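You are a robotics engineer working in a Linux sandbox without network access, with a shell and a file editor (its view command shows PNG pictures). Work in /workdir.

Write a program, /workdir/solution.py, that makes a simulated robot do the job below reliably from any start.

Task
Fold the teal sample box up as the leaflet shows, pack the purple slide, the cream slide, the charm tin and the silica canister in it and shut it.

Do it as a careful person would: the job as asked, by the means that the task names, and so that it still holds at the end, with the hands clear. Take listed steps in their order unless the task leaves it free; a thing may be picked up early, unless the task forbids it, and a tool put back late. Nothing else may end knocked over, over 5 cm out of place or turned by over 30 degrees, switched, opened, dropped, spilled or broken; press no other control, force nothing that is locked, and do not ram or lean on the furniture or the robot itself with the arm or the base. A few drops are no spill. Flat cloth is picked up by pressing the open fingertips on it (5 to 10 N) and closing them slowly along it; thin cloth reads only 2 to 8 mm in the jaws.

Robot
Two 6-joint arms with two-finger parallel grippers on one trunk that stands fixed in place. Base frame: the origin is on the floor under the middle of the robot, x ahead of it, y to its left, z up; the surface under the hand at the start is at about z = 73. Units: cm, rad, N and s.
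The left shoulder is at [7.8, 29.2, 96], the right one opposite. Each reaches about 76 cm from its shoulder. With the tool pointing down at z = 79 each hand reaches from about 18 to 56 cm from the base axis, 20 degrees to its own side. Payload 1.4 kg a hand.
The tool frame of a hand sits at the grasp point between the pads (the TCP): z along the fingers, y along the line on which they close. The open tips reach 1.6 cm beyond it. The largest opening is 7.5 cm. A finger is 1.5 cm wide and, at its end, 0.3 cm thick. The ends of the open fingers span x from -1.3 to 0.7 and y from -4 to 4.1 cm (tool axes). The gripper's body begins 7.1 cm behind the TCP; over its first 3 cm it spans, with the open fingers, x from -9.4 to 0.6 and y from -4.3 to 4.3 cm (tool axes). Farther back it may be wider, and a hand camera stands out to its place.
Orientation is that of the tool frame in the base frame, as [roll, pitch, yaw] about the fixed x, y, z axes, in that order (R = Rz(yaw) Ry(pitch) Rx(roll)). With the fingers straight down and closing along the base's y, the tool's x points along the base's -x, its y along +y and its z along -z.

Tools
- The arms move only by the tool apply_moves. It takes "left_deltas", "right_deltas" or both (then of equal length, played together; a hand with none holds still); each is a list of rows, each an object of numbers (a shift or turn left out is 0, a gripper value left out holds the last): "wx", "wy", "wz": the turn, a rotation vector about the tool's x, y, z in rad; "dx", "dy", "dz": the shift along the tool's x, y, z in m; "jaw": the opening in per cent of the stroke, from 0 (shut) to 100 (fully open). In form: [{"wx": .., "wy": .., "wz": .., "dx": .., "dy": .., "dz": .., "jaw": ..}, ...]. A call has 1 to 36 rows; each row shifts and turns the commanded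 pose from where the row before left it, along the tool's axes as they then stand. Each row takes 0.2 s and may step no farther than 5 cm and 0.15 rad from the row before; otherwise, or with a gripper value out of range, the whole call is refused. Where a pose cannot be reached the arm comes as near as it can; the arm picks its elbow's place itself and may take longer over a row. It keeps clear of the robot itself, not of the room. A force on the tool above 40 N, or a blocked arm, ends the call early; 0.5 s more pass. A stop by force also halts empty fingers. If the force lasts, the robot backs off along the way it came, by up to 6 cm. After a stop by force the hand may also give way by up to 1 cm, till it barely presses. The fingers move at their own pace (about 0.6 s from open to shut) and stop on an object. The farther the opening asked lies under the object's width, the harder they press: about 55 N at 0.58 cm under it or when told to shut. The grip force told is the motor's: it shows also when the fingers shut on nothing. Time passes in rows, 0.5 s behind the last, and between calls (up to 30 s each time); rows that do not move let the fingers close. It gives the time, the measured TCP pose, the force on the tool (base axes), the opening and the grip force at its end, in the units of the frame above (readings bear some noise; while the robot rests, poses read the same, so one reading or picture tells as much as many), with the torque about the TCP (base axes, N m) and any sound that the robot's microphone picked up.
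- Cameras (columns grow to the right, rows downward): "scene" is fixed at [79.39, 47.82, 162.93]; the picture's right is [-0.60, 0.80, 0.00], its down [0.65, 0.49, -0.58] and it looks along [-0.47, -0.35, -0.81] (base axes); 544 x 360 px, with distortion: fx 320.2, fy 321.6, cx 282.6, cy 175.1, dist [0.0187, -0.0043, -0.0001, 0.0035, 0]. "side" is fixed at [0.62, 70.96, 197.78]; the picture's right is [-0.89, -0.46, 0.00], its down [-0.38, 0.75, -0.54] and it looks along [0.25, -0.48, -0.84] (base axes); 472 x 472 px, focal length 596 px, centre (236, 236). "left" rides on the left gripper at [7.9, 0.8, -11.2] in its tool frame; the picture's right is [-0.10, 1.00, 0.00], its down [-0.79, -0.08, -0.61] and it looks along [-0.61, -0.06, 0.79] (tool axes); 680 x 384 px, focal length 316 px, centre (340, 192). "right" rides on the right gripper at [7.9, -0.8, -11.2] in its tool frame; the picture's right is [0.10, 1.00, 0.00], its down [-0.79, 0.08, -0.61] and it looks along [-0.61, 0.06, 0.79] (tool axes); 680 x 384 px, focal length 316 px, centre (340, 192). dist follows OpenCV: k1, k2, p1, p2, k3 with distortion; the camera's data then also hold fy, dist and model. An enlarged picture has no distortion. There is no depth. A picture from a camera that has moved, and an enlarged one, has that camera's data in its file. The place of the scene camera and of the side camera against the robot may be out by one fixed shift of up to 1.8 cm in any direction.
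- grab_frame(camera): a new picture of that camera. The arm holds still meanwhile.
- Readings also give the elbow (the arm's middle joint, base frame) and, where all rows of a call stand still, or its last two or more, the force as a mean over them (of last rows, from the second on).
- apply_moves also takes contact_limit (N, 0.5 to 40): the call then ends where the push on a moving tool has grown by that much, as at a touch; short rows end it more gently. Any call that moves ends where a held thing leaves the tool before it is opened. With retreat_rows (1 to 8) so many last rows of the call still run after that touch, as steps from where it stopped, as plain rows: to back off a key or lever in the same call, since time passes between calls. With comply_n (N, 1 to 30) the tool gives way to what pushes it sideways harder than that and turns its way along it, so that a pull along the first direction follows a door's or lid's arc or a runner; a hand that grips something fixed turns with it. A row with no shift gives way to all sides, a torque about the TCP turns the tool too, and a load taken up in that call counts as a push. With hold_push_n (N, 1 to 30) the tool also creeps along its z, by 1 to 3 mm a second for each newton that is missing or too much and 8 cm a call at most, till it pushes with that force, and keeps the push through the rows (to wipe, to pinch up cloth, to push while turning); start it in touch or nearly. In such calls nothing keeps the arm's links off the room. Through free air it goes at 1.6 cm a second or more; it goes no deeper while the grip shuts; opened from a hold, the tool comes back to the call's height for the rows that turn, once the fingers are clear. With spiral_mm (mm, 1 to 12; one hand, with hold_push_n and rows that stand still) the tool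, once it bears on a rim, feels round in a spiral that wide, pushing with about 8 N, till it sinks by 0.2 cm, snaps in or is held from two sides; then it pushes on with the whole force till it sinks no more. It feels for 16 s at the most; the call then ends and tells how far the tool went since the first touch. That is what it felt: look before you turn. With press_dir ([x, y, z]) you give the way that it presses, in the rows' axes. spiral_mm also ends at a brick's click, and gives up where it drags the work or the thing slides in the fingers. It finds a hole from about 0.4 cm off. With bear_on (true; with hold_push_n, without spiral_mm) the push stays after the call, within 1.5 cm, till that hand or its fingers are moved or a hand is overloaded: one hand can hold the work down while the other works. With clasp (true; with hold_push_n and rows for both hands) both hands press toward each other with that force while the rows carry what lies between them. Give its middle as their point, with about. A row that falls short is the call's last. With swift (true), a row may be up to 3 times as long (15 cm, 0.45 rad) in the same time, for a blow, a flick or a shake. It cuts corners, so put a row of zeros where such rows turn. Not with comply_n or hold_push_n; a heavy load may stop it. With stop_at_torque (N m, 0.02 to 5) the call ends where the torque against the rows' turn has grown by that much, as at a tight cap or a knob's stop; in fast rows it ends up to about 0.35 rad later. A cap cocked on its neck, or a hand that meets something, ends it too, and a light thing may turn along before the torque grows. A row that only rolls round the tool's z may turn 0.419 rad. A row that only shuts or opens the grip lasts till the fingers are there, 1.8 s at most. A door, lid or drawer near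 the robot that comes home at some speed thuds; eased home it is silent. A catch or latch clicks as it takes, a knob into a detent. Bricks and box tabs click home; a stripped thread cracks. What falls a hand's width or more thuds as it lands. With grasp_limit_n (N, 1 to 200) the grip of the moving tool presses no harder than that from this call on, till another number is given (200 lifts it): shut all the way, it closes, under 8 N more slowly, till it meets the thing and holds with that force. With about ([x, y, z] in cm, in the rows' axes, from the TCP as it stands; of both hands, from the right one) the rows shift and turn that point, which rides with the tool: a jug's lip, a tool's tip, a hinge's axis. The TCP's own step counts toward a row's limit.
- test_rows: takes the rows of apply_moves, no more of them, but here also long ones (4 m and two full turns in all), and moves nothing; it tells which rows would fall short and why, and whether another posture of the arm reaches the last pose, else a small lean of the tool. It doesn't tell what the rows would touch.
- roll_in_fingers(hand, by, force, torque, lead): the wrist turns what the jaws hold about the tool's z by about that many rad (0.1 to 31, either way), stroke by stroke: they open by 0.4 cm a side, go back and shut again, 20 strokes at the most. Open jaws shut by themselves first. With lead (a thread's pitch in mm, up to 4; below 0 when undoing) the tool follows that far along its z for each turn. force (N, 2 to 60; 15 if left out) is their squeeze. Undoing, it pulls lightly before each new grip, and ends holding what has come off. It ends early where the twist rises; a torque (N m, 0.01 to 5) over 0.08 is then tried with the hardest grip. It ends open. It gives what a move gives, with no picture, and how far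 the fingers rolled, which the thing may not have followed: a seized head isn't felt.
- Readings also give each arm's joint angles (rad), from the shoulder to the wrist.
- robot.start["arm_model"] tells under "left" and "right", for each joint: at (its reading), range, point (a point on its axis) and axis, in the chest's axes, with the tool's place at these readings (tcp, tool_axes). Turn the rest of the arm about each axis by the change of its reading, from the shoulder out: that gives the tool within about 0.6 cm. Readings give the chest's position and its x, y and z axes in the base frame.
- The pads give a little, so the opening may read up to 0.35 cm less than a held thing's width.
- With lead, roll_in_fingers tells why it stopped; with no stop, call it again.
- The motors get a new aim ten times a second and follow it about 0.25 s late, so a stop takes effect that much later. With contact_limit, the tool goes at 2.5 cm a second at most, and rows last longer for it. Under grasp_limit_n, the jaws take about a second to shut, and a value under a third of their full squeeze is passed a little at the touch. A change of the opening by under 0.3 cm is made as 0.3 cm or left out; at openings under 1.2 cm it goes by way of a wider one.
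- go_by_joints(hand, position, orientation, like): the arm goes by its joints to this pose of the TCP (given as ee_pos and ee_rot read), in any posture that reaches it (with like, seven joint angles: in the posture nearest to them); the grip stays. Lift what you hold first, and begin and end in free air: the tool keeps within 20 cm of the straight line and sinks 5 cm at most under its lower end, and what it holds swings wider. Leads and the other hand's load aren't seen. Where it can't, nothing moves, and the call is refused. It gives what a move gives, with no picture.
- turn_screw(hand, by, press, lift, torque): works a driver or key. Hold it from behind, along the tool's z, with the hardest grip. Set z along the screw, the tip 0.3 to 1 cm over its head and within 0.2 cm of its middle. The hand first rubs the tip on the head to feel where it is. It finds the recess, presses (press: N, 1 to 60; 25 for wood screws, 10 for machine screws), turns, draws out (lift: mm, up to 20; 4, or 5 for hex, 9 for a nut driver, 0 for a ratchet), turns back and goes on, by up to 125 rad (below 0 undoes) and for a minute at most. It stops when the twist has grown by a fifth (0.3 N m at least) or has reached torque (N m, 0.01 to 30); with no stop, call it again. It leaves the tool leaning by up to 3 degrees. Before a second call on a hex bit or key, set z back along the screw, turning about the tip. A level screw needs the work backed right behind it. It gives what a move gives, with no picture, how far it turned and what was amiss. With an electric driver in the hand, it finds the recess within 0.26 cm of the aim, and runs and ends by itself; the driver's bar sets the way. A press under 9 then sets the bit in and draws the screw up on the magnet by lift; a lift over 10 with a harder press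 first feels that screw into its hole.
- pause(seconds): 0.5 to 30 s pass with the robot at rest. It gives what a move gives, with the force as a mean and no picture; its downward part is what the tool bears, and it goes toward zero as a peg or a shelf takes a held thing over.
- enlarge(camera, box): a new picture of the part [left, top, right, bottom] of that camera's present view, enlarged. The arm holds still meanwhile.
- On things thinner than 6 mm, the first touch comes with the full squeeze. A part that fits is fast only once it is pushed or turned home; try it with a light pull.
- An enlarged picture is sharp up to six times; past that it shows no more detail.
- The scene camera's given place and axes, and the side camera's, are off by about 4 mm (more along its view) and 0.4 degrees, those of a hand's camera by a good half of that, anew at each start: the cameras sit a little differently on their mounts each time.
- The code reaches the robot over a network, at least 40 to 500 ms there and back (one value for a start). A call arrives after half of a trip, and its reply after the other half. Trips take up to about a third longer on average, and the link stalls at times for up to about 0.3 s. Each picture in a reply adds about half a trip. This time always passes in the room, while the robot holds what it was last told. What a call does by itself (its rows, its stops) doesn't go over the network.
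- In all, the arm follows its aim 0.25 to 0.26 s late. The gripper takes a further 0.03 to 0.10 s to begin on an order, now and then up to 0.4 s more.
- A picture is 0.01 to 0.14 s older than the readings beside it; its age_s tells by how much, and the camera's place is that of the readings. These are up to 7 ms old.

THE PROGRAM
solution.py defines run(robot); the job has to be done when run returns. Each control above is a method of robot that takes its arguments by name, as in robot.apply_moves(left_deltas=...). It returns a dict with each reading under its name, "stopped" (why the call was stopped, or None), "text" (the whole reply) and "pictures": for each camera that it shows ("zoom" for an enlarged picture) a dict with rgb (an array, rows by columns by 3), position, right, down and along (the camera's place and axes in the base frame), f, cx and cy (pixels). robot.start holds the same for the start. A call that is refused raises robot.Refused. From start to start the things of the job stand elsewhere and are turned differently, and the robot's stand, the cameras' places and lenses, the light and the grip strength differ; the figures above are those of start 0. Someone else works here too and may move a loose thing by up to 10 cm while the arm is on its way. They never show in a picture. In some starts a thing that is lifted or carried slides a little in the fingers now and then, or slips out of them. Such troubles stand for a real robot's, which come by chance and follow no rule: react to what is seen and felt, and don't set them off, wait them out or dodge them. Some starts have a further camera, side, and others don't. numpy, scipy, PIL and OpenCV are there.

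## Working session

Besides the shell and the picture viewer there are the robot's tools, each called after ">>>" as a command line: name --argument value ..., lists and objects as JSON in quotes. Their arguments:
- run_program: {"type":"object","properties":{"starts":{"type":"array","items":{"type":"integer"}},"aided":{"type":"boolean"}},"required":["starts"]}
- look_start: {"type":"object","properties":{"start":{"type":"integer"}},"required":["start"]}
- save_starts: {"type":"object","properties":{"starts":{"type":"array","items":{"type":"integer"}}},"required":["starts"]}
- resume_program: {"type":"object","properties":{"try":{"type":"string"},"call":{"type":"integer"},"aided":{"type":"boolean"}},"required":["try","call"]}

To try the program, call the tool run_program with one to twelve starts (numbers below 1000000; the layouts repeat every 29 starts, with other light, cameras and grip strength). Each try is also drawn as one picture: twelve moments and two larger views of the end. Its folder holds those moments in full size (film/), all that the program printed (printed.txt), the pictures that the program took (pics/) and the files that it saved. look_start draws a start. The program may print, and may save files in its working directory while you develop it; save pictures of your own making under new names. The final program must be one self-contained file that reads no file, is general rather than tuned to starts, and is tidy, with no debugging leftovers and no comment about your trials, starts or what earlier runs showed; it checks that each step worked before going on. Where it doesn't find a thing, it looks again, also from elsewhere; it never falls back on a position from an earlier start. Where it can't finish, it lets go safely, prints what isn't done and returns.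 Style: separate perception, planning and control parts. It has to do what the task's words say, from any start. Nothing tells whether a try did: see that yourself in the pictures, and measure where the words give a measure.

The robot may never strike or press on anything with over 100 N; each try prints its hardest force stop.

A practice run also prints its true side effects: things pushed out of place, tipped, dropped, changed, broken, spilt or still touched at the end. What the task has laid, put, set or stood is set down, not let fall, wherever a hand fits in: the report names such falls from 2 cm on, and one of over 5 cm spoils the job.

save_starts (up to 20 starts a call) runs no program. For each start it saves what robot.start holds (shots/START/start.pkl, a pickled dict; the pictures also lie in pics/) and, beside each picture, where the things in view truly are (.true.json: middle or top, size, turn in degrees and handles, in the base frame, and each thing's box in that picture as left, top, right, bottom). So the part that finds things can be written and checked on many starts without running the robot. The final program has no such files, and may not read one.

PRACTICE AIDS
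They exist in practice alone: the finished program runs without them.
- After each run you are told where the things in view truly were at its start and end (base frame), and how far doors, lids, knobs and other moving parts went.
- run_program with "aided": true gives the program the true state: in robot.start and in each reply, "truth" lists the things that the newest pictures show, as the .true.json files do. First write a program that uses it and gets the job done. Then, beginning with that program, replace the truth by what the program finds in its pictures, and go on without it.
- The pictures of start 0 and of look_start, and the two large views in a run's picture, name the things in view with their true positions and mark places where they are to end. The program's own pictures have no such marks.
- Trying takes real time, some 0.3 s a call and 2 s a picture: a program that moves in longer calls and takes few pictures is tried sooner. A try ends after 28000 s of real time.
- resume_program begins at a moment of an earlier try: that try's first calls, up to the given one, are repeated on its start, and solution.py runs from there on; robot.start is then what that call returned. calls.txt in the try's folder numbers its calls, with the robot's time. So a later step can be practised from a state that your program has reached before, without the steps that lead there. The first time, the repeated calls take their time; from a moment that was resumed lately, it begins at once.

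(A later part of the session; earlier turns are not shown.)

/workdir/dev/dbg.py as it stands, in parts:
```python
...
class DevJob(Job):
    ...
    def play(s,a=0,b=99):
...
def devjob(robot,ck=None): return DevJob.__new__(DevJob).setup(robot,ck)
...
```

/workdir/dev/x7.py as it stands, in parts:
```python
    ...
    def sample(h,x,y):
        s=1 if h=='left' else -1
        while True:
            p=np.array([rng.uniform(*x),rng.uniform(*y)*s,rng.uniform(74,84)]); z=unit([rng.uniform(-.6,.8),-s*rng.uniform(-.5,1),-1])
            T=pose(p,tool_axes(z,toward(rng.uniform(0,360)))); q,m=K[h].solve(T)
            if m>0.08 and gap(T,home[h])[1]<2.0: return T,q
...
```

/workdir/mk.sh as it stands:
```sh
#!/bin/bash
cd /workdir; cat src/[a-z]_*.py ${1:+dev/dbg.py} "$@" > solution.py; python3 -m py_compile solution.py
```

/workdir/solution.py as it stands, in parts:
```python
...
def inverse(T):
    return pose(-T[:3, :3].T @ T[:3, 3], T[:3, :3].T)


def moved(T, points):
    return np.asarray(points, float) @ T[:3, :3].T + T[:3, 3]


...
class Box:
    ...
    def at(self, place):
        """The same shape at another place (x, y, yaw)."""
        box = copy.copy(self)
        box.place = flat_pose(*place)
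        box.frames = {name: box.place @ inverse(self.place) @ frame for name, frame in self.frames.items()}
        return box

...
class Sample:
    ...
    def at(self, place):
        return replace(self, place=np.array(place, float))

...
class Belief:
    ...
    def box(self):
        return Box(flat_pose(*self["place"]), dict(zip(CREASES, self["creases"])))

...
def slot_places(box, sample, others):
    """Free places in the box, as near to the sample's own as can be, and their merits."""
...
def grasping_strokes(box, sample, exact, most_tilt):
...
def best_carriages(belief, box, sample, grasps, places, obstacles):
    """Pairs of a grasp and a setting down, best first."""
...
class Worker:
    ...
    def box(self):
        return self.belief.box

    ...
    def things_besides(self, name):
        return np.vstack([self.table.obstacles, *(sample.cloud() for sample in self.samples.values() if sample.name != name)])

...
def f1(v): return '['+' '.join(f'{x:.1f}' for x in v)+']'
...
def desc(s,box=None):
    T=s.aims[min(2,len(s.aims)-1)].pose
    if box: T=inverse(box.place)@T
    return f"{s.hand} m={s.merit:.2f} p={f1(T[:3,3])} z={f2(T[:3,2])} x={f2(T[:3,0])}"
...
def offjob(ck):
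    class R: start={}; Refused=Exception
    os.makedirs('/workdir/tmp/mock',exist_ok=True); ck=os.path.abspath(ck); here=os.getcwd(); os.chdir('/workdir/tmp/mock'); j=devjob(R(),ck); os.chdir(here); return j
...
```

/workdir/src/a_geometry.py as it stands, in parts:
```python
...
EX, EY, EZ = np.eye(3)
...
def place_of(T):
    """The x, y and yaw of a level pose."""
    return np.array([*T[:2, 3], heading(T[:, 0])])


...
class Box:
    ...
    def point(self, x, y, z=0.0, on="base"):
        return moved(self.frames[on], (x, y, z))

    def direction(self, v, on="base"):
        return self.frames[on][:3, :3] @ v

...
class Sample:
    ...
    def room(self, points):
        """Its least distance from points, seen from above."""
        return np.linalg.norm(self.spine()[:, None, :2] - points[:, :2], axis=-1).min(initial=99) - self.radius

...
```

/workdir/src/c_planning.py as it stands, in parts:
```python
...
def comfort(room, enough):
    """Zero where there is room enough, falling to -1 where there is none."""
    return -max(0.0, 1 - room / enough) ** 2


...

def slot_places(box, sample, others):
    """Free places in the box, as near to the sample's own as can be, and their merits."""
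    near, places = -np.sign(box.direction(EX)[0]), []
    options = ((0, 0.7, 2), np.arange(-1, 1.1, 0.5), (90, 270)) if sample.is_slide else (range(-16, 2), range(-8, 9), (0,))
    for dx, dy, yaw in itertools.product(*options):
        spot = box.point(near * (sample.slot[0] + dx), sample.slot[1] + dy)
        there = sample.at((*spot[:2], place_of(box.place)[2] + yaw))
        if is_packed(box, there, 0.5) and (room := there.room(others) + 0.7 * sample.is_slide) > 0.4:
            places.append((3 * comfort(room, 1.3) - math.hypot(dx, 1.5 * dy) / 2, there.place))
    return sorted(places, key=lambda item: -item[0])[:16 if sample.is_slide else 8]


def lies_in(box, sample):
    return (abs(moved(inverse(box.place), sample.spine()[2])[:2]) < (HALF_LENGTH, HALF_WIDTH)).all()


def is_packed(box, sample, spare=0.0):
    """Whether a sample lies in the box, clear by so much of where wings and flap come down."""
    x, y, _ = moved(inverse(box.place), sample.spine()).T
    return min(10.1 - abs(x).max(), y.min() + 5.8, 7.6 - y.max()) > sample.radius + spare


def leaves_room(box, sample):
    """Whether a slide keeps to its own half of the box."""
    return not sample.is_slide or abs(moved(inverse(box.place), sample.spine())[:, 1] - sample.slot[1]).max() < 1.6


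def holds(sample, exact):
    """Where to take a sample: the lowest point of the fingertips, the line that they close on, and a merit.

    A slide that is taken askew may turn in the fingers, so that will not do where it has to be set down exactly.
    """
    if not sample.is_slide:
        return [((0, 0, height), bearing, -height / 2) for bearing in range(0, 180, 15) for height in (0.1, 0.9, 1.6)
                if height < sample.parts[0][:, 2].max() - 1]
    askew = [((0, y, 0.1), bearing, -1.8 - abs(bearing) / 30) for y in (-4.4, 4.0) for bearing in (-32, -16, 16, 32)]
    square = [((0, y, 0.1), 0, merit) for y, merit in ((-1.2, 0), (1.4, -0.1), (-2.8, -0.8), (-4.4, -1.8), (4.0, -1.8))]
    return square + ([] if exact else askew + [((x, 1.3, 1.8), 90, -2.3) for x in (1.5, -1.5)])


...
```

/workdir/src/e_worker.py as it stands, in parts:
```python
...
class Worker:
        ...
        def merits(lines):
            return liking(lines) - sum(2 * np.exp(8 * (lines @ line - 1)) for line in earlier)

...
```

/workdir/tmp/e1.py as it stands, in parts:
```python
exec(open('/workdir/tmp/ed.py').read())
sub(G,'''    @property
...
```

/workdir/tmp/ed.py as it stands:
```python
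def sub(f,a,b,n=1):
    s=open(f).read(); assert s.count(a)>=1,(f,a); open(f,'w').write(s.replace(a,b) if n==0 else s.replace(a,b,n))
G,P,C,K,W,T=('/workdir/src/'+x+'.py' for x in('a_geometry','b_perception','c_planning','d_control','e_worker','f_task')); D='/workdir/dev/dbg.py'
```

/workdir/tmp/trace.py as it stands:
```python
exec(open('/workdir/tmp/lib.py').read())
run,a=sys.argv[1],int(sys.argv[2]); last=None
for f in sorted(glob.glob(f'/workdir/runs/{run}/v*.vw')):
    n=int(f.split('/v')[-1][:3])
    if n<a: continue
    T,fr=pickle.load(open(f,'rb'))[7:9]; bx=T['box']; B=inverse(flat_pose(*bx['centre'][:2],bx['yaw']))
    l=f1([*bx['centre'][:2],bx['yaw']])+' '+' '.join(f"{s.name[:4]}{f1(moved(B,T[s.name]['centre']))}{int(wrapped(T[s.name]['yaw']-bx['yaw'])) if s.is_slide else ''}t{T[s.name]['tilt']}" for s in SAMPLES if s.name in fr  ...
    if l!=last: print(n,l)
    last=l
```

>>> run_program --starts '[409,424,428,417,425,414]' --aided true

```text
start 409: the program ran to its end; ended at 2049 s after 652 calls; force stops 0; side effects: none; picture: runs/127_start409/film.png
truly, at the start (base frame, cm): teal sample box middle [34.2, -10.7, 73.1], turned 26.0 degrees; purple slide middle [32.2, 28.2, 75.2], turned 69.0 degrees; teal sample box inside top [34.1, -10.6, 73.3], turned 26.0 degrees; cream slide middle [51.5, 25.4, 75.2], turned -46.0 degrees; charm tin middle [25.0, -33.8, 74.1], turned 148.0 degrees; silica canister middle [42.8, -41.1, 74.5], turned 19.0 degrees; teal sample box lid middle [25.2, 7.9, 73.1], turned to -0.0 degrees (shut 90.0, open 0.0); teal sample box right lid wing middle [36.3, 13.6, 73.1], turned to 0.0 degrees (shut 90.0, open 0.0); teal sample box back wall middle [29.6, -1.2, 73.1], turned to -0.0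 degrees (shut 90.0, open 0.0); teal sample box right back ear middle [42.0, 4.4, 73.1], turned to 0.0 degrees (shut 90.0, open 0.0); teal sample box lid flap middle [21.0, 16.6, 73.1], turned to 0.0 degrees (shut 90.0, open 0.0); teal sample box front wall middle [38.8, -20.3, 73.1], turned to -0.0 degrees (shut 90.0, open 0.0); teal sample box wall top middle [40.2, -23.3, 73.1], turned to -0.0 degrees (shut 90.0, open 0.0); teal sample box left front ear middle [26.4, -25.9, 73.1], turned to -0.0 degrees (shut 90.0, open 0.0); teal sample box inner wall middle [41.6, -26.2, 73.1], turned to -0.0 degrees (shut 90.0, open 0.0); teal sample box left side middle [21.9, -16.6, 73.1], turned to 0.0 degrees (shut 90.0, open 0.0)
truly, at the end (base frame, cm): teal sample box middle [40.8, -7.0, 73.1], turned 0.0 degrees; purple slide middle [42.1, -9.3, 75.5], turned 92.0 degrees; teal sample box inside top [40.8, -6.8, 73.3], turned 0.0 degrees; cream slide middle [42.7, -3.1, 75.5], turned -93.0 degrees; charm tin middle [33.4, -9.1, 74.4], turned -153.0 degrees; silica canister middle [33.4, -4.0, 74.8], turned 94.0 degrees; teal sample box wall top middle [40.7, -14.3, 79.1], turned to 83.1 degrees (shut 90.0, open 0.0); teal sample box left front ear middle [33.0, -14.3, 76.1], turned to 89.6 degrees (shut 90.0, open 0.0); teal sample box front wall middle [40.7, -14.7, 76.1], turned to 89.6 degrees (shut 90.0, open 0.0); teal sample box inner wall middle [40.7, -14.0, 76.2], turned to 96.2 degrees (shut 90.0, open 0.0); teal sample box lid flap middle [40.7, -13.5, 75.9], turned to 85.2 degrees (shut 90.0, open 0.0); gift tray middle [40.0, 60.0, 74.1], turned -90.0 degrees; teal sample box right front ear middle [48.4, -14.4, 76.1], turned to 89.6 degrees (shut 90.0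, open 0.0); teal sample box left side middle [30.1, -6.9, 76.1], turned to 89.7 degrees (shut 90.0, open 0.0); teal sample box left lid wing middle [30.7, -6.5, 76.5], turned to 94.6 degrees (shut 90.0, open 0.0); teal sample box lid middle [40.8, -6.3, 78.7], turned to 94.6 degrees (shut 90.0, open 0.0)
truly, parts that move: teal sample box lid turns from 90 (shut) to 0 (open) degrees: -0 at the start, -0.6 to 94.6 on the way, 94.6 at the end; teal sample box right lid wing turns from 90 (shut) to 0 (open) degrees: 0 at the start, 0 to 172 on the way, 95.3 at the end; teal sample box back wall turns from 90 (shut) to 0 (open) degrees: -0 at the start, -1.8 to 90.5 on the way, 88 at the end; teal sample box right back ear turns from 90 (shut) to 0 (open) degrees: 0 at the start, -32.6 to 165.2 on the way, 89.5 at the end; teal sample box lid flap turns from 90 (shut) to 0 (open) degrees: 0 at the start, 0 to 104.1 on the way, 85.2 at the end; teal sample box front wall turns from 90 (shut) to 0 (open) degrees: -0 at the start, -0.6 to 90.7 on the way, 89.6 at the end; teal sample box wall top turns from 90 (shut) to 0 (open) degrees: -0 at the start, -0.3 to 83.1 on the way, 83.1 at the end; teal sample box left front ear turns from 90 (shut) to 0 (open) degrees: -0 at the start, -11 to 172 on the way, 89.6 at the end
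0 c29 [19.0 -60.7 -0.5]
1 c72 purp>table crea>table crea>table
2 c263 boxx2 !stopped in row 11 (right hand): the arm was blocked (hand on s+=14x2 s+=88 box s-=13 box s-=85x3
3 c349 fe-=96 be-=98 fe+=93 be+=91
4 c412 inner=8 front=44 front=89 front=89
5 c529 !stopped in row 11 (left hand): the arm was blocked (hand on  w+=14 w+=97 w-=10 w-=94 flap=9 flap=55 back=32
6 c547 purp>box
7 c564 crea>box
8 c579 char>box
9 c595 sili>box
11 c647 lid=86 lid=83
END [40.8 -7.0 0.0] front=90 top=83 inner=96 back=88? lid=95 flap=85 s+=90? s-=90 fe+=90 fe-=90 be+=90? be-=90? w+=95? w-=95 purp[1.3 -2.3 2.5] crea[1.9 3.9 2.5] char[-7.4 -2.1 1.4] sili[-7.4 3.0 1.8]

start 424: the program ran to its end; ended at 1714 s after 595 calls; force stops 0; side effects: none; picture: runs/127_start424/film.png
truly, at the start (base frame, cm): teal sample box middle [50.0, -9.1, 73.1], turned -17.0 degrees; purple slide middle [35.0, 34.2, 75.2], turned -167.0 degrees; teal sample box inside top [50.1, -8.9, 73.3], turned -17.0 degrees; cream slide middle [45.6, 29.7, 75.2], turned 161.0 degrees; charm tin middle [57.7, -43.4, 74.1], turned -103.0 degrees; silica canister middle [47.7, -42.6, 74.5], turned -82.0 degrees; teal sample box left front ear middle [34.1, -15.0, 73.1], turned to -0.0 degrees (shut 90.0, open 0.0); teal sample box left back ear middle [40.0, 4.7, 73.1], turned to 0.0 degrees (shut 90.0, open 0.0); teal sample box wall top middle [46.0, -22.4, 73.1], turned to -0.0 degrees (shut 90.0, open 0.0); teal sample box front wall middle [47.0, -19.3, 73.1], turned to -0.0 degrees (shut 90.0, open 0.0); teal sample box inner wall middle [45.1, -25.5, 73.1], turned to -0.0 degrees (shut 90.0, open 0.0); teal sample box left lid wing middle [44.2, 14.7, 73.1], turned to 0.0 degrees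 (shut 90.0, open 0.0); teal sample box left side middle [37.0, -5.2, 73.1], turned to 0.0 degrees (shut 90.0, open 0.0); teal sample box back wall middle [53.1, 1.1, 73.1], turned to -0.0 degrees (shut 90.0, open 0.0); teal sample box lid middle [56.1, 10.7, 73.1], turned to 0.0 degrees (shut 90.0, open 0.0); teal sample box right front ear middle [60.1, -22.9, 73.1], turned to -0.0 degrees (shut 90.0, open 0.0)
truly, at the end (base frame, cm): teal sample box middle [43.2, -8.9, 73.1], turned 2.0 degrees; purple slide middle [45.4, -10.9, 75.5], turned -92.0 degrees; teal sample box inside top [43.2, -8.7, 73.3], turned 2.0 degrees; cream slide middle [45.2, -5.0, 75.5], turned 90.0 degrees; charm tin middle [35.4, -11.1, 74.4], turned 35.0 degrees; silica canister middle [35.8, -5.9, 74.8], turned -32.0 degrees; teal sample box left front ear middle [35.7, -16.4, 76.1], turned to 89.6 degrees (shut 90.0, open 0.0); teal sample box wall top middle [43.4, -16.2, 79.1], turned to 84.6 degrees (shut 90.0, open 0.0); gift tray middle [45.0, 55.0, 74.1], turned -90.0 degrees; teal sample box front wall middle [43.4, -16.6, 76.1], turned to 89.5 degrees (shut 90.0, open 0.0); teal sample box inner wall middle [43.4, -15.8, 76.2], turned to 94.7 degrees (shut 90.0, open 0.0); teal sample box lid flap middle [43.4, -15.4, 75.9], turned to 85.2 degrees (shut 90.0, open 0.0); teal sample box left side middle [32.6, -9.2, 76.1], turned to 89.7 degrees (shut 90.0, open 0.0); teal sample box left lid wing middle [33.2, -8.7, 76.5], turned to 93.8 degrees (shut 90.0, open 0.0); folded teal t-shirt middle [51.3, 54.9, 74.4], turned -91.0 degrees; teal sample box lid middle [43.2, -8.2, 78.7], turned to 94.6 degrees (shut 90.0, open 0.0)
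truly, parts that move: teal sample box left front ear turns from 90 (shut) to 0 (open) degrees: -0 at the start, -11.3 to 172 on the way, 89.6 at the end; teal sample box left back ear turns from 90 (shut) to 0 (open) degrees: 0 at the start, -11.4 to 172 on the way, 89.5 at the end; teal sample box wall top turns from 90 (shut) to 0 (open) degrees: -0 at the start, -0.1 to 84.6 on the way, 84.6 at the end; teal sample box front wall turns from 90 (shut) to 0 (open) degrees: -0 at the start, -0.2 to 90.6 on the way, 89.5 at the end; teal sample box inner wall turns from 90 (shut) to 0 (open) degrees: -0 at the start, -0 to 110 on the way, 94.7 at the end; teal sample box left lid wing turns from 90 (shut) to 0 (open) degrees: 0 at the start, 0 to 172 on the way, 93.8 at the end; teal sample box left side turns from 90 (shut) to 0 (open) degrees: 0 at the start, 0 to 138.7 on the way, 89.7 at the end; teal sample box back wall turns from 90 (shut) to 0 (open) degrees: -0 at the start, -0.1 to 90.5 on the way, 88 at the end
0 c29 [23.6 -65.6 1.0]
1 c58 purp>table crea>table
2 c187 boxx2 s+=12 s+=89 box s-=15 s-=85x2
3 c292 fe-=94 be-=96 fe+=94 be+=93 s-=86
4 c357 inner=8 front=42 front=89 front=89
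5 c474 w+=15 w+=95 w-=7 w-=93 flap=12 flap=52 back=32
6 c492 purp>box
7 c510 crea>box
8 c525 char>box
9 c540 sili>box
11 c590 lid=84 lid=82
END [43.2 -8.9 2.0] front=90 top=85 inner=95 back=88? lid=95 flap=85 s+=90? s-=90 fe+=90? fe-=90 be+=90? be-=90? w+=94? w-=94 purp[2.1 -2.1 2.5] crea[2.1 3.8 2.5] char[-7.9 -1.9 1.4] sili[-7.3 3.3 1.8]

start 428: the program ran to its end; ended at 1992 s after 652 calls; force stops 1, the hardest at 40 N; side effects: none; picture: runs/127_start428/film.png
truly, at the start (base frame, cm): teal sample box middle [32.4, 10.3, 73.1], turned 6.0 degrees; purple slide middle [30.4, 54.1, 75.2], turned 112.0 degrees; teal sample box inside top [32.4, 10.5, 73.3], turned 6.0 degrees; cream slide middle [53.0, 49.6, 75.2], turned 173.0 degrees; charm tin middle [44.8, -23.5, 74.1], turned -149.0 degrees; silica canister middle [51.3, -32.7, 74.5], turned -132.0 degrees; teal sample box inner wall middle [34.2, -6.7, 73.1], turned to -0.0 degrees (shut 90.0, open 0.0); teal sample box wall top middle [33.9, -3.5, 73.1], turned to -0.0 degrees (shut 90.0, open 0.0); teal sample box front wall middle [33.5, -0.2, 73.1], turned to -0.0 degrees (shut 90.0, open 0.0); teal sample box left front ear middle [19.9, -1.3, 73.1], turned to -0.0 degrees (shut 90.0, open 0.0); teal sample box right front ear middle [47.0, 1.6, 73.1], turned to -0.0 degrees (shut 90.0, open 0.0); teal sample box left side middle [18.8, 8.9, 73.1], turned to -0.0 degrees (shut 90.0, open 0.0); teal sample box lid middle [30.2, 30.9, 73.1], turned to 0.0 degrees (shut 90.0, open 0.0); teal sample box back wall middle [31.3, 20.9, 73.1], turned to -0.0 degrees (shut 90.0, open 0.0); teal sample box right side middle [45.9, 11.8, 73.1], turned to 0.0 degrees (shut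 90.0, open 0.0); teal sample box left lid wing middle [17.8, 30.0, 73.1], turned to 0.0 degrees (shut 90.0, open 0.0)
truly, at the end (base frame, cm): teal sample box middle [41.6, -6.3, 73.1], turned -3.0 degrees; purple slide middle [42.0, -8.8, 75.5], turned 88.0 degrees; cream slide middle [44.0, -2.6, 75.5], turned 91.0 degrees; charm tin middle [33.8, -7.2, 74.4], turned -86.0 degrees; silica canister middle [35.4, -1.8, 74.8], turned -135.0 degrees; teal sample box wall top middle [41.2, -13.6, 79.1], turned to 83.3 degrees (shut 90.0, open 0.0); teal sample box left front ear middle [33.5, -13.2, 76.1], turned to 89.6 degrees (shut 90.0, open 0.0); teal sample box front wall middle [41.2, -14.0, 76.1], turned to 89.6 degrees (shut 90.0, open 0.0); teal sample box inner wall middle [41.2, -13.2, 76.2], turned to 96.0 degrees (shut 90.0, open 0.0); teal sample box lid flap middle [41.2, -12.8, 75.9], turned to 85.2 degrees (shut 90.0, open 0.0); teal sample box right front ear middle [48.9, -14.0, 76.1], turned to 89.6 degrees (shut 90.0, open 0.0); teal sample box left side middle [30.9, -5.7, 76.1], turned to 89.7 degrees (shut 90.0, open 0.0); teal sample box left lid wing middle [31.5, -5.3, 76.5], turned to 92.7 degrees (shut 90.0, open 0.0); teal sample box lid middle [41.6, -5.6, 78.7], turned to 94.6 degrees (shut 90.0, open 0.0); teal sample box left back ear middle [34.2, 1.4, 76.1], turned to 89.8 degrees (shut 90.0, open 0.0); teal sample box back wall middle [42.0, 1.5, 76.1], turned to 88.0 degrees (shut 90.0, open 0.0)
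truly, parts that move: teal sample box inner wall turns from 90 (shut) to 0 (open) degrees: -0 at the start, -0 to 109.8 on the way, 96 at the end; teal sample box wall top turns from 90 (shut) to 0 (open) degrees: -0 at the start, -0.2 to 83.3 on the way, 83.3 at the end; teal sample box front wall turns from 90 (shut) to 0 (open) degrees: -0 at the start, -0.2 to 90.8 on the way, 89.6 at the end; teal sample box left front ear turns from 90 (shut) to 0 (open) degrees: -0 at the start, -13 to 172 on the way, 89.6 at the end; teal sample box right front ear turns from 90 (shut) to 0 (open) degrees: -0 at the start, -45.2 to 171.5 on the way, 89.6 at the end; teal sample box left side turns from 90 (shut) to 0 (open) degrees: -0 at the start, -0 to 137.7 on the way, 89.7 at the end; teal sample box lid turns from 90 (shut) to 0 (open) degrees: 0 at the start, -0.7 to 94.6 on the way, 94.6 at the end; teal sample box back wall turns from 90 (shut) to 0 (open) degrees: -0 at the start, -1.5 to 90.5 on the way, 88 at the end
0 c29 [19.0 -45.5 0.0]
1 c46 char>table
2 c200 boxx2 !stopped in row 6 (right hand): the force on the tool passed  s+=8x3 s+=91 box s-=13 s-=86x2
3 c327 fe-=95 be-=96 fe+=94 box be+=95x2
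4 c392 inner=6 front=42 front=91 front=91
5 c532 w+=14x2 w+=95 box w-=9 w-=94 flap=12 flap=53 back=31
6 c548 purp>box
7 c565 crea>box
8 c580 char>box
9 c596 sili>box
11 c647 lid=85 lid=84
END [41.6 -6.3 -3.0] front=90 top=83 inner=96 back=88? lid=95 flap=85 s+=90? s-=90 fe+=90 fe-=90 be+=90? be-=90 w+=94? w-=93 purp[0.5 -2.5 2.5] crea[2.2 3.8 2.5] char[-7.7 -1.3 1.4] sili[-6.4 4.2 1.8]

start 417: the program ran to its end; ended at 1964 s after 657 calls; force stops 0; side effects: none; picture: runs/127_start417/film.png
truly, at the start (base frame, cm): teal sample box middle [49.9, 10.1, 73.1], turned 158.0 degrees; purple slide middle [46.6, 49.1, 75.2], turned 26.0 degrees; teal sample box inside top [49.9, 10.0, 73.3], turned 158.0 degrees; cream slide middle [71.4, 46.0, 75.2], turned -132.0 degrees; charm tin middle [66.8, -7.3, 74.1], turned 130.0 degrees; silica canister middle [73.4, -11.3, 74.5], turned -54.0 degrees; teal sample box right front ear middle [41.2, 24.8, 73.1], turned to -0.0 degrees (shut 90.0, open 0.0); teal sample box right side middle [37.3, 15.3, 73.1], turned to -0.0 degrees (shut 90.0, open 0.0); teal sample box right back ear middle [33.5, 5.8, 73.1], turned to 0.0 degrees (shut 90.0, open 0.0); teal sample box front wall middle [54.0, 20.0, 73.1], turned to -0.0 degrees (shut 90.0, open 0.0); teal sample box wall top middle [55.2, 23.0, 73.1], turned to -0.0 degrees (shut 90.0, open 0.0); teal sample box inner wall middle [56.4, 26.0, 73.1], turned to -0.0 degrees (shut 90.0, open 0.0); teal sample box lid flap middle [38.4, -18.0, 73.1], turned to 0.0 degrees (shut 90.0, open 0.0); teal sample box back wall middle [45.9, 0.3, 73.1], turned to -0.0 degrees (shut 90.0, open 0.0); teal sample box right lid wing middle [30.4, -4.7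, 73.1], turned to 0.0 degrees (shut 90.0, open 0.0); teal sample box lid middle [42.1, -9.1, 73.1], turned to -0.0 degrees (shut 90.0, open 0.0)
truly, at the end (base frame, cm): teal sample box middle [46.3, 8.3, 73.1], turned -178.0 degrees; purple slide middle [47.8, 10.6, 75.5], turned -89.0 degrees; teal sample box inside top [46.3, 8.1, 73.3], turned -178.0 degrees; cream slide middle [48.4, 4.4, 75.5], turned -89.0 degrees; charm tin middle [38.5, 10.1, 74.4], turned -152.0 degrees; silica canister middle [39.1, 5.1, 74.8], turned -37.0 degrees; teal sample box right front ear middle [38.3, 15.3, 76.1], turned to 89.6 degrees (shut 90.0, open 0.0); teal sample box wall top middle [46.0, 15.6, 79.1], turned to 83.8 degrees (shut 90.0, open 0.0); teal sample box front wall middle [46.0, 15.9, 76.1], turned to 89.6 degrees (shut 90.0, open 0.0); teal sample box inner wall middle [46.0, 15.2, 76.2], turned to 95.4 degrees (shut 90.0, open 0.0); teal sample box lid flap middle [46.0, 14.8, 75.9], turned to 85.2 degrees (shut 90.0, open 0.0); teal sample box right side middle [35.6, 7.8, 76.1], turned to 90.1 degrees (shut 90.0, open 0.0); teal sample box right lid wing middle [36.2, 7.4, 76.5], turned to 93.4 degrees (shut 90.0, open 0.0); teal sample box left front ear middle [53.7, 15.9, 76.1], turned to 89.6 degrees (shut 90.0, open 0.0); teal sample box lid middle [46.3, 7.6, 78.7], turned to 94.6 degrees (shut 90.0, open 0.0); teal sample box right back ear middle [38.9, 0.6, 76.1], turned to 89.5 degrees (shut 90.0, open 0.0)
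truly, parts that move: teal sample box right front ear turns from 90 (shut) to 0 (open) degrees: -0 at the start, -43.3 to 172 on the way, 89.6 at the end; teal sample box right side turns from 90 (shut) to 0 (open) degrees: -0 at the start, -0 to 151 on the way, 90.1 at the end; teal sample box right back ear turns from 90 (shut) to 0 (open) degrees: 0 at the start, -43.6 to 172 on the way, 89.5 at the end; teal sample box front wall turns from 90 (shut) to 0 (open) degrees: -0 at the start, -0.2 to 90.7 on the way, 89.6 at the end; teal sample box wall top turns from 90 (shut) to 0 (open) degrees: -0 at the start, -1.1 to 83.9 on the way, 83.8 at the end; teal sample box inner wall turns from 90 (shut) to 0 (open) degrees: -0 at the start, -0 to 109.2 on the way, 95.4 at the end; teal sample box lid flap turns from 90 (shut) to 0 (open) degrees: 0 at the start, 0 to 102.9 on the way, 85.2 at the end; teal sample box back wall turns from 90 (shut) to 0 (open) degrees: -0 at the start, -0.1 to 90.5 on the way, 88 at the end
0 c32 [32.5 -45.5 0.0]
1 c49 char>table
2 c180 boxx2 s-=7 s-=89 box s+=11 s+=89x2
3 c281 fe+=97 be+=93 fe-=95 box be-=91
4 c346 inner=8 front=42 front=89 front=89
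5 c482 w-=10 w-=95 box w+=14x2 w+=94 flap=12 flap=54 back=32
6 c498 purp>box
7 c545 crea>box (no way) crea>table crea>table crea>box
8 c563 char>box
9 c601 sili>box (no way) sili>table sili>box
11 c652 lid=84 lid=86
END [46.3 8.3 -178.0] front=90 top=84 inner=95 back=88? lid=95 flap=85 s+=90 s-=90? fe+=90 fe-=90 be+=90 be-=90? w+=93 w-=94? purp[-1.6 -2.2 2.5] crea[-2.0 4.0 2.5] char[7.7 -2.1 1.4] sili[7.3 2.9 1.8]

start 425: the program ran to its end; ended at 1981 s after 664 calls; force stops 0; side effects: none; picture: runs/127_start425/film.png
truly, at the start (base frame, cm): teal sample box middle [49.4, 12.1, 73.1], turned -172.0 degrees; purple slide middle [40.1, 41.7, 75.2], turned 119.0 degrees; teal sample box inside top [49.4, 11.9, 73.3], turned -172.0 degrees; cream slide middle [65.3, 37.4, 75.2], turned -34.0 degrees; charm tin middle [61.9, -25.0, 74.1], turned -92.0 degrees; silica canister middle [47.1, -27.4, 74.5], turned -43.0 degrees; gift tray middle [55.0, 65.0, 74.1], turned -90.0 degrees; folded teal t-shirt middle [61.3, 64.9, 74.4], turned -91.0 degrees; teal sample box inner wall middle [47.0, 29.0, 73.1], turned to -0.0 degrees (shut 90.0, open 0.0); teal sample box right lid wing middle [40.0, -10.5, 73.1], turned to 0.0 degrees (shut 90.0, open 0.0); teal sample box lid flap middle [53.6, -18.0, 73.1], turned to -0.0 degrees (shut 90.0, open 0.0); teal sample box wall top middle [47.5, 25.8, 73.1], turned to -0.0 degrees (shut 90.0, open 0.0); teal sample box right front ear middle [34.5, 20.3, 73.1], turned to -0.0 degrees (shut 90.0, open 0.0)
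truly, at the end (base frame, cm): teal sample box middle [46.8, 8.4, 73.1], turned 180.0 degrees; purple slide middle [48.9, 10.7, 75.5], turned 86.0 degrees; teal sample box inside top [46.8, 8.3, 73.3], turned 180.0 degrees; cream slide middle [48.8, 4.3, 75.5], turned -93.0 degrees; charm tin middle [39.6, 10.5, 74.4], turned -92.0 degrees; silica canister middle [39.8, 5.7, 74.8], turned 32.0 degrees; teal sample box right front ear middle [39.2, 15.8, 76.0], turned to 89.6 degrees (shut 90.0, open 0.0); teal sample box wall top middle [46.9, 15.8, 79.1], turned to 85.1 degrees (shut 90.0, open 0.0); teal sample box front wall middle [46.9, 16.1, 76.1], turned to 89.5 degrees (shut 90.0, open 0.0); teal sample box inner wall middle [46.9, 15.4, 76.2], turned to 94.2 degrees (shut 90.0, open 0.0); teal sample box lid flap middle [46.9, 14.9, 75.9], turned to 85.2 degrees (shut 90.0, open 0.0); teal sample box right side middle [36.2, 8.5, 76.1], turned to 91.0 degrees (shut 90.0, open 0.0); teal sample box right lid wing middle [36.7, 8.0, 76.5], turned to 93.2 degrees (shut 90.0, open 0.0); teal sample box lid middle [46.8, 7.7, 78.7], turned to 94.6 degrees (shut 90.0, open 0.0); teal sample box left front ear middle [54.6, 15.7, 76.1], turned to 89.6 degrees (shut 90.0, open 0.0); teal sample box right back ear middle [39.1, 1.1, 76.0], turned to 89.5 degrees (shut 90.0, open 0.0)
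truly, parts that move: teal sample box inner wall turns from 90 (shut) to 0 (open) degrees: -0 at the start, -0 to 108.9 on the way, 94.2 at the end; teal sample box right lid wing turns from 90 (shut) to 0 (open) degrees: 0 at the start, 0 to 171.2 on the way, 93.2 at the end; teal sample box lid flap turns from 90 (shut) to 0 (open) degrees: -0 at the start, -0 to 103 on the way, 85.2 at the end; teal sample box wall top turns from 90 (shut) to 0 (open) degrees: -0 at the start, -0.1 to 86.3 on the way, 85.1 at the end; teal sample box right front ear turns from 90 (shut) to 0 (open) degrees: -0 at the start, -39.5 to 172 on the way, 89.6 at the end; teal sample box lid turns from 90 (shut) to 0 (open) degrees: 0 at the start, -0.9 to 94.6 on the way, 94.6 at the end; teal sample box right back ear turns from 90 (shut) to 0 (open) degrees: 0 at the start, -39.5 to 172 on the way, 89.5 at the end; teal sample box right side turns from 90 (shut) to 0 (open) degrees: 0 at the start, 0 to 139.8 on the way, 91 at the end
0 c29 [33.5 -56.0 0.0]
1 c78 purp>table sili>table sili>table
2 c197 box s-=13 s-=89 box s+=14 s+=93x2
3 c303 fe+=96 be+=94 box fe-=90 be-=94
4 c367 inner=8 front=44 front=88 front=89
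5 c515 w-=16x3 w-=94 box w+=8 w+=93 flap=13 flap=52 back=32
6 c532 purp>box
7 c570 crea>box (no way) crea>table crea>box
8 c588 char>box
9 c605 sili>box
11 c659 lid=89 lid=80
END [46.8 8.4 180.0] front=90 top=85 inner=94 back=88? lid=95 flap=85 s+=91 s-=89? fe+=90 fe-=90 be+=90 be-=90? w+=93 w-=93? purp[-2.1 -2.3 2.5] crea[-2.0 4.1 2.5] char[7.2 -2.1 1.4] sili[7.0 2.7 1.8]

start 414: the program ran to its end; ended at 1817 s after 625 calls; force stops 1, the hardest at 40 N; side effects: none; picture: runs/127_start414/film.png
truly, at the start (base frame, cm): teal sample box middle [45.9, -2.9, 73.1], turned -170.0 degrees; purple slide middle [39.2, 28.6, 75.2], turned 152.0 degrees; teal sample box inside top [46.0, -3.1, 73.3], turned -170.0 degrees; cream slide middle [69.6, 29.7, 75.2], turned -18.0 degrees; charm tin middle [33.6, -37.3, 74.1], turned -136.0 degrees; silica canister middle [55.0, -44.3, 74.5], turned 54.0 degrees; teal sample box right front ear middle [30.7, 4.7, 73.1], turned to -0.0 degrees (shut 90.0, open 0.0); teal sample box wall top middle [43.5, 10.8, 73.1], turned to -0.0 degrees (shut 90.0, open 0.0); teal sample box front wall middle [44.0, 7.5, 73.1], turned to -0.0 degrees (shut 90.0, open 0.0); teal sample box inner wall middle [42.9, 13.9, 73.1], turned to -0.0 degrees (shut 90.0, open 0.0); teal sample box right side middle [32.6, -5.4, 73.1], turned to 0.0 degrees (shut 90.0, open 0.0); teal sample box right lid wing middle [37.5, -25.9, 73.1], turned to 0.0 degrees (shut 90.0, open 0.0); teal sample box right back ear middle [34.4, -15.5, 73.1], turned to 0.0 degrees (shut 90.0, open 0.0); teal sample box lid middle [49.7, -23.3, 73.1], turned to -0.0 degrees (shut 90.0, open 0.0); teal sample box back wall middle [47.9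, -13.4, 73.1], turned to -0.0 degrees (shut 90.0, open 0.0); teal sample box left front ear middle [57.5, 9.6, 73.1], turned to -0.0 degrees (shut 90.0, open 0.0)
truly, at the end (base frame, cm): teal sample box middle [42.1, 7.8, 73.1], turned -179.0 degrees; purple slide middle [44.4, 10.3, 75.5], turned 85.0 degrees; teal sample box inside top [42.1, 7.6, 73.3], turned -179.0 degrees; cream slide middle [45.3, 3.9, 75.5], turned 88.0 degrees; teal sample box right front ear middle [34.4, 15.0, 76.1], turned to 89.6 degrees (shut 90.0, open 0.0); teal sample box wall top middle [42.0, 15.1, 79.1], turned to 86.8 degrees (shut 90.0, open 0.0); teal sample box front wall middle [42.0, 15.5, 76.1], turned to 89.5 degrees (shut 90.0, open 0.0); teal sample box inner wall middle [42.0, 14.7, 76.2], turned to 92.5 degrees (shut 90.0, open 0.0); teal sample box lid flap middle [42.0, 14.3, 75.9], turned to 85.2 degrees (shut 90.0, open 0.0); teal sample box right side middle [31.5, 7.6, 76.1], turned to 90.6 degrees (shut 90.0, open 0.0); teal sample box right lid wing middle [32.0, 7.2, 76.5], turned to 92.4 degrees (shut 90.0, open 0.0); teal sample box left front ear middle [49.7, 15.2, 76.1], turned to 89.6 degrees (shut 90.0, open 0.0); teal sample box lid middle [42.1, 7.1, 78.7], turned to 94.6 degrees (shut 90.0, open 0.0); gift tray middle [50.0, 60.0, 74.1], turned -90.0 degrees; teal sample box right back ear middle [34.5, 0.3, 76.1], turned to 89.5 degrees (shut 90.0, open 0.0); teal sample box left lid wing middle [52.2, 7.4, 76.5], turned to 93.3 degrees (shut 90.0, open 0.0)
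truly, parts that move: teal sample box right front ear turns from 90 (shut) to 0 (open) degrees: -0 at the start, -38.6 to 172 on the way, 89.6 at the end; teal sample box wall top turns from 90 (shut) to 0 (open) degrees: -0 at the start, -0.1 to 92.1 on the way, 86.8 at the end; teal sample box front wall turns from 90 (shut) to 0 (open) degrees: -0 at the start, -0.2 to 90.5 on the way, 89.5 at the end; teal sample box inner wall turns from 90 (shut) to 0 (open) degrees: -0 at the start, -0 to 101.4 on the way, 92.5 at the end; teal sample box right side turns from 90 (shut) to 0 (open) degrees: 0 at the start, 0 to 138.4 on the way, 90.6 at the end; teal sample box right lid wing turns from 90 (shut) to 0 (open) degrees: 0 at the start, 0 to 170.9 on the way, 92.4 at the end; teal sample box right back ear turns from 90 (shut) to 0 (open) degrees: 0 at the start, -38.5 to 172 on the way, 89.5 at the end; teal sample box lid turns from 90 (shut) to 0 (open) degrees: -0 at the start, -1.1 to 94.6 on the way, 94.6 at the end
0 c29 [29.0 -60.5 0.0]
1 c46 purp>table
2 c193 box !stopped in row 5 (left hand): the force on the tool passed i s-=12x2 s-=89 box s+=15 s+=91x2
3 c286 fe+=97 be+=94 fe-=94 be-=93
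4 c350 inner=6 front=43 front=90 front=90
5 c469 !stopped in row 11 (right hand): the arm was blocked (hand on w-=16 w-=94 w+=8 w+=92 flap=10 flap=56 back=32
6 c485 purp>box
7 c530 crea>box (no way) crea>table crea>table crea>box
8 c547 char>box
9 c565 sili>box
11 c620 lid=85 lid=92
END [42.1 7.8 -179.0] front=90 top=87 inner=92 back=88? lid=95 flap=85 s+=91 s-=90? fe+=90 fe-=90 be+=90? be-=90? w+=92 w-=93? purp[-2.3 -2.5 2.5] crea[-3.1 4.0 2.5] char[7.4 -1.9 1.4] sili[7.5 2.9 1.8]
```

```bash
cd /workdir; for a in "127_start409 45 72" "127_start417 498 530" "127_start425 45 78" "127_start414 485 515"; do set -- $a; echo "== $1"; grep -E "## (SIGHT|CARRY|GRASP|HELD|STOP)" runs/$1/log.txt | awk -v a=$2 -v b=$3 '$1>=a && $1<=b' | sed 's/## //'; done; echo; python3 tmp/trace.py 127_start428 532 | head -20; grep -E "## (SIGHT|CARRY|GRASP|HELD|STOP|BEGIN)|LOOK" runs/127_start428/log.txt | awk '$1>=532 && $1<=550'
```

```text
== 127_start409
46 SIGHT purple slide [33.0 35.9 449.0] [31.8 36.3 75.2 89.0 0.0]
49 SIGHT cream slide [52.6 24.9 -45.8] [51.5 25.4 75.2 -46.0 0.0]
52 SIGHT cream slide [52.6 24.9 -46.3] [51.5 25.4 75.2 -46.0 0.0]
52 CARRY cream slide [52.6 24.9 -46.3] False 55
55 SIGHT cream slide [55.6 31.4 -52.3] [54.2 32.2 75.2 -52.0 0.0]
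58 SIGHT cream slide None [54.2 32.2 75.2 -52.0 0.0]
61 SIGHT cream slide [55.7 31.7 -52.3] [54.2 32.2 75.2 -52.0 0.0]
61 CARRY cream slide [55.7 31.7 -52.3] False 55
64 SIGHT cream slide [55.6 31.4 -51.3] [54.2 32.2 75.2 -52.0 0.0]
64 GRASP left m=-0.25 p=[54.2 30.3 74.8] z=[0.14 0.11 -0.98] x=[-0.77 -0.62 -0.17]
67 HELD True 3.2
72 SIGHT cream slide [50.9 36.2 -92.0] [49.5 36.8 75.2 -92.0 0.0]
== 127_start417
498 SIGHT purple slide [47.7 10.3 -88.6] [48.0 10.5 75.5 -89.0 0.0]
502 SIGHT cream slide [71.3 46.0 227.8] [71.4 46.0 75.2 -132.0 0.0]
502 CARRY cream slide [71.3 46.0 227.8] True 30
505 SIGHT cream slide [71.3 46.0 227.8] [71.4 46.0 75.2 -132.0 0.0]
508 SIGHT cream slide [71.3 45.9 227.8] [71.4 46.0 75.2 -132.0 0.0]
508 CARRY cream slide [71.3 45.9 227.8] False 55
511 GRASP left m=-4.29 p=[67.2 49.0 74.6] z=[0.72 -0.13 -0.68] x=[-0.67 0.12 -0.73]
514 HELD True 2.8
519 SIGHT cream slide [50.3 45.3 -136.0] [50.4 45.4 75.2 -135.0 0.0]
519 CARRY cream slide [50.3 45.3 -136.0] False 55
522 SIGHT cream slide [50.2 45.3 -134.0] [50.4 45.4 75.2 -135.0 0.0]
522 GRASP left m=0.00 p=[49.0 46.4 74.7] z=[0.00 0.00 -1.00] x=[-0.72 0.69 0.00]
525 HELD True 3.2
530 SIGHT cream slide [48.2 44.8 359.0] [48.4 44.9 75.2 -2.0 0.0]
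== 127_start425
46 SIGHT purple slide [44.9 45.0 92.9] [44.1 45.4 75.2 92.0 0.0]
50 SIGHT silica canister [47.2 -27.5 -0.0] [47.1 -27.4 74.5 -43.0 0.0]
53 SIGHT silica canister [47.2 -27.5 -0.0] [47.1 -27.4 74.5 -43.0 0.0]
53 CARRY silica canister [47.2 -27.5 -0.0] False 55
56 SIGHT silica canister [47.1 -27.6 0.0] [47.1 -27.4 74.5 -43.0 0.0]
56 GRASP right m=-0.05 p=[47.1 -28.0 74.7] z=[0.00 0.00 -1.00] x=[0.00 -1.00 0.00]
59 HELD False 7.14
62 SIGHT silica canister None [40.1 -24.3 74.5 -41.0 0.0]
65 SIGHT silica canister [40.0 -24.6 0.0] [40.1 -24.3 74.5 -41.0 0.0]
65 CARRY silica canister [40.0 -24.6 0.0] False 55
69 SIGHT silica canister [40.2 -24.5 0.0] [40.1 -24.3 74.5 -41.0 0.0]
69 GRASP right m=-0.05 p=[40.2 -24.1 74.7] z=[0.00 0.00 -1.00] x=[0.00 1.00 0.00]
72 HELD True 2.31
78 SIGHT silica canister [48.0 -35.9 0.0] [48.1 -35.6 74.5 -41.0 0.0]
== 127_start414
485 SIGHT purple slide [45.3 9.7 90.8] [44.9 9.9 75.5 88.0 0.0]
489 SIGHT cream slide [70.0 29.4 344.0] [69.6 29.7 75.2 -18.0 0.0]
489 CARRY cream slide [70.0 29.4 344.0] True 30
492 SIGHT cream slide [69.9 29.4 343.9] [69.6 29.7 75.2 -18.0 0.0]
495 SIGHT cream slide [70.0 29.4 343.3] [69.6 29.7 75.2 -18.0 0.0]
495 CARRY cream slide [70.0 29.4 343.3] False 55
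498 SIGHT cream slide [69.7 29.9 344.8] [69.6 29.7 75.2 -18.0 0.0]
498 GRASP left m=-3.35 p=[67.7 31.8 76.4] z=[0.65 -0.18 -0.74] x=[-0.72 0.19 -0.67]
501 HELD False 7.16
504 SIGHT cream slide [72.3 30.7 328.3] [71.8 31.1 75.2 -32.0 0.0]
504 CARRY cream slide [72.3 30.7 328.3] False 55
507 GRASP left m=-3.80 p=[70.9 33.1 76.2] z=[0.66 -0.41 -0.63] x=[-0.54 0.33 -0.78]
510 HELD True 3.56
515 SIGHT cream slide [51.2 30.1 30.0] [50.9 30.1 75.2 28.0 0.0]

532 [42.0 -6.9 0.0] 
543 [42.0 -6.9 0.0] purp[-0.1 -1.4 10.8]92t2
548 [42.0 -7.1 0.0] purp[0.4 -1.6 2.5]90t0
560 [42.0 -7.1 0.0] purp[0.4 -1.6 2.5]90t0 crea[2.0 4.3 11.0]90t1
565 [42.1 -6.9 0.0] purp[0.4 -2.3 2.5]90t0 crea[2.2 3.9 2.5]93t0
576 [42.1 -6.9 0.0] purp[0.4 -2.3 2.5]90t0 crea[2.2 3.9 2.5]93t0 char[-7.5 0.8 10.6]t0
580 [42.0 -7.1 1.0] purp[0.4 -2.2 2.5]89t0 crea[2.3 4.0 2.5]93t0 char[-7.3 1.0 1.4]t0
591 [42.0 -7.1 1.0] purp[0.4 -2.2 2.5]89t0 crea[2.3 4.0 2.5]93t0 char[-7.3 1.0 1.4]t0 sili[-6.4 4.8 11.0]t0
596 [41.6 -6.3 -3.0] purp[0.4 -2.4 2.5]91t0 crea[2.2 3.8 2.5]93t0 char[-7.7 -1.2 1.4]t0 sili[-6.4 4.3 1.8]t0
635 [41.6 -6.3 -3.0] purp[0.5 -2.5 2.5]91t0 crea[2.2 3.8 2.5]94t0 char[-7.7 -1.3 1.4]t0 sili[-6.4 4.2 1.8]t0
532 LOOK left 0.92 n200 err[0.1 0.3 0.7] 
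535 LOOK left -1.00 n0 err[0.1 0.3 0.7] 
535 ## SIGHT purple slide [30.1 54.6 114.7] [30.4 54.1 75.2 112.0 0.0]
535 ## CARRY purple slide [30.1 54.6 114.7] True 30
538 LOOK left -1.00 n0 err[0.1 0.3 0.7] 
538 ## SIGHT purple slide [30.6 54.8 113.7] [30.4 54.1 75.2 112.0 0.0]
538 ## GRASP left m=-0.54 p=[31.1 55.0 74.8] z=[0.31 0.14 -0.94] x=[-0.86 -0.38 -0.34]
541 ## HELD True 3.03
541 ## BEGIN left m=-1.06 p=[2.1 -1.6 1.8] z=[0.34 0.00 -0.94] x=[-0.94 -0.00 -0.34]
543 LOOK left 0.87 n97 err[0.3 0.2 0.6] 
548 LOOK right 0.97 n89 err[0.2 0.4 0.7] 
548 ## SIGHT purple slide [42.9 -8.3 90.7] [42.4 -8.7 75.5 90.0 0.0]
```

```bash
cd /workdir && cat > tmp/q1.py <<'EOF'
exec(open('/workdir/solution.py').read())
j=offjob('/workdir/runs/127_start428/ck_5.pkl')
s=j.samples.pop('purple slide').at((30.1,54.6,114.7))
pl=slot_places(j.box,s,j.things_besides(s.name))
M=inverse(j.box.place)
for m,p in pl: print(round(m,2),f1(moved(M,(*p[:2],73))),round(p[2]))
for g,t in best_carriages(j.belief,j.box,s,grasping_strokes(j.box,s,True,30),pl,j.obstacles)[:6]: print(desc(g),'|',desc(t,j.box))
EOF
python3 tmp/q1.py
```

```text
-0.0 [2.3 -2.1 0.0] 91
-0.0 [2.3 -2.1 0.0] 271
-0.35 [1.6 -2.1 0.0] 91
-0.35 [1.6 -2.1 0.0] 271
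-0.38 [2.3 -2.6 0.0] 91
-0.38 [2.3 -2.6 0.0] 271
-0.38 [2.3 -1.6 0.0] 91
-0.38 [2.3 -1.6 0.0] 271
-0.51 [1.6 -2.6 0.0] 91
-0.51 [1.6 -2.6 0.0] 271
-0.51 [1.6 -1.6 0.0] 91
-0.51 [1.6 -1.6 0.0] 271
-0.75 [2.3 -1.1 0.0] 91
-0.75 [2.3 -1.1 0.0] 271
-0.83 [1.6 -1.1 0.0] 91
-0.83 [1.6 -1.1 0.0] 271
left m=-0.54 p=[30.6 54.8 74.8] z=[0.31 0.14 -0.94] x=[-0.85 -0.39 -0.34] | left m=-1.07 p=[2.1 -1.6 1.8] z=[0.34 0.00 -0.94] x=[-0.94 -0.00 -0.34]
left m=-0.54 p=[30.6 54.8 74.8] z=[0.31 0.14 -0.94] x=[-0.85 -0.39 -0.34] | left m=-1.08 p=[2.1 -1.1 1.8] z=[0.34 0.00 -0.94] x=[-0.94 -0.00 -0.34]
left m=-1.22 p=[30.5 54.8 74.8] z=[0.45 0.21 -0.87] x=[-0.79 -0.36 -0.50] | left m=-1.26 p=[2.0 -2.1 1.8] z=[0.50 0.00 -0.87] x=[-0.87 -0.00 -0.50]
left m=-1.56 p=[31.9 55.4 74.8] z=[0.45 0.21 -0.87] x=[-0.79 -0.36 -0.50] | left m=-0.98 p=[4.3 -2.1 1.8] z=[0.50 0.00 -0.87] x=[-0.87 -0.00 -0.50]
left m=-1.22 p=[30.5 54.8 74.8] z=[0.45 0.21 -0.87] x=[-0.79 -0.36 -0.50] | left m=-1.42 p=[2.0 -2.6 1.8] z=[0.50 0.00 -0.87] x=[-0.87 -0.00 -0.50]
left m=-1.56 p=[31.9 55.4 74.8] z=[0.45 0.21 -0.87] x=[-0.79 -0.36 -0.50] | left m=-1.35 p=[4.3 -1.6 1.8] z=[0.50 0.00 -0.87] x=[-0.87 -0.00 -0.50]
```

```bash
cd /workdir && cat > tmp/e2.py <<'EOF'
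exec(open('/workdir/tmp/ed.py').read())
s=open(C).read()
a=s.index('def slot_places('); b=s.index('def lies_in(')
s=s[:a]+'''def slot(box, sample, dx=0.0, dy=0.0, yaw=90):
    """The sample at its own place in the box, or so far from it."""
    spot = box.point(-np.sign(box.direction(EX)[0]) * (sample.slot[0] + dx), sample.slot[1] + dy)
    return sample.at((*spot[:2], place_of(box.place)[2] + yaw))


def slot_places(box, sample, others):
    """Free places in the box, as near to the sample's own as can be, and their merits."""
    options = ((0, 0.4), np.arange(-1, 1.1, 0.5), (90, 270)) if sample.is_slide else (range(-16, 2), range(-8, 9), (0,))
    places = []
    for dx, dy, yaw in itertools.product(*options):
        there = slot(box, sample, dx, dy, yaw)
        if is_packed(box, there, 0.5) and (room := there.room(others) + 0.7 * sample.is_slide) > 0.4:
            places.append((3 * comfort(room, 1.3) - math.hypot(1.5 * dx, 1.5 * dy) / 2, there.place))
    return sorted(places, key=lambda item: -item[0])[:16 if sample.is_slide else 8]


'''+s[b:]
a=s.index('def leaves_room('); b=s.index('def holds(')
s=s[:a]+'''def leaves_room(box, sample):
    """Whether a slide keeps to its own part of the box."""
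    spine, own = (moved(inverse(box.place), lying.spine()) for lying in (sample, slot(box, sample)))
    return not sample.is_slide or abs(spine - own)[2, 0] < 1.3 and abs(spine - own)[:, 1].max() < 1.6


'''+s[b:]
open(C,'w').write(s)
sub(C,"math.hypot(1.5 * dx, 1.5 * dy) / 2","0.7 * math.hypot(dx, dy)")
EOF
python3 tmp/e2.py; cat > dev/g2.py <<'EOF'
def run(robot):
    devjob(robot,'/workdir/runs/127_start428/ck_6.pkl').play(6)
EOF
./mk.sh dev/g2.py; grep " CK 6" runs/127_start428/log.txt
```

```text
548 CK 6
```

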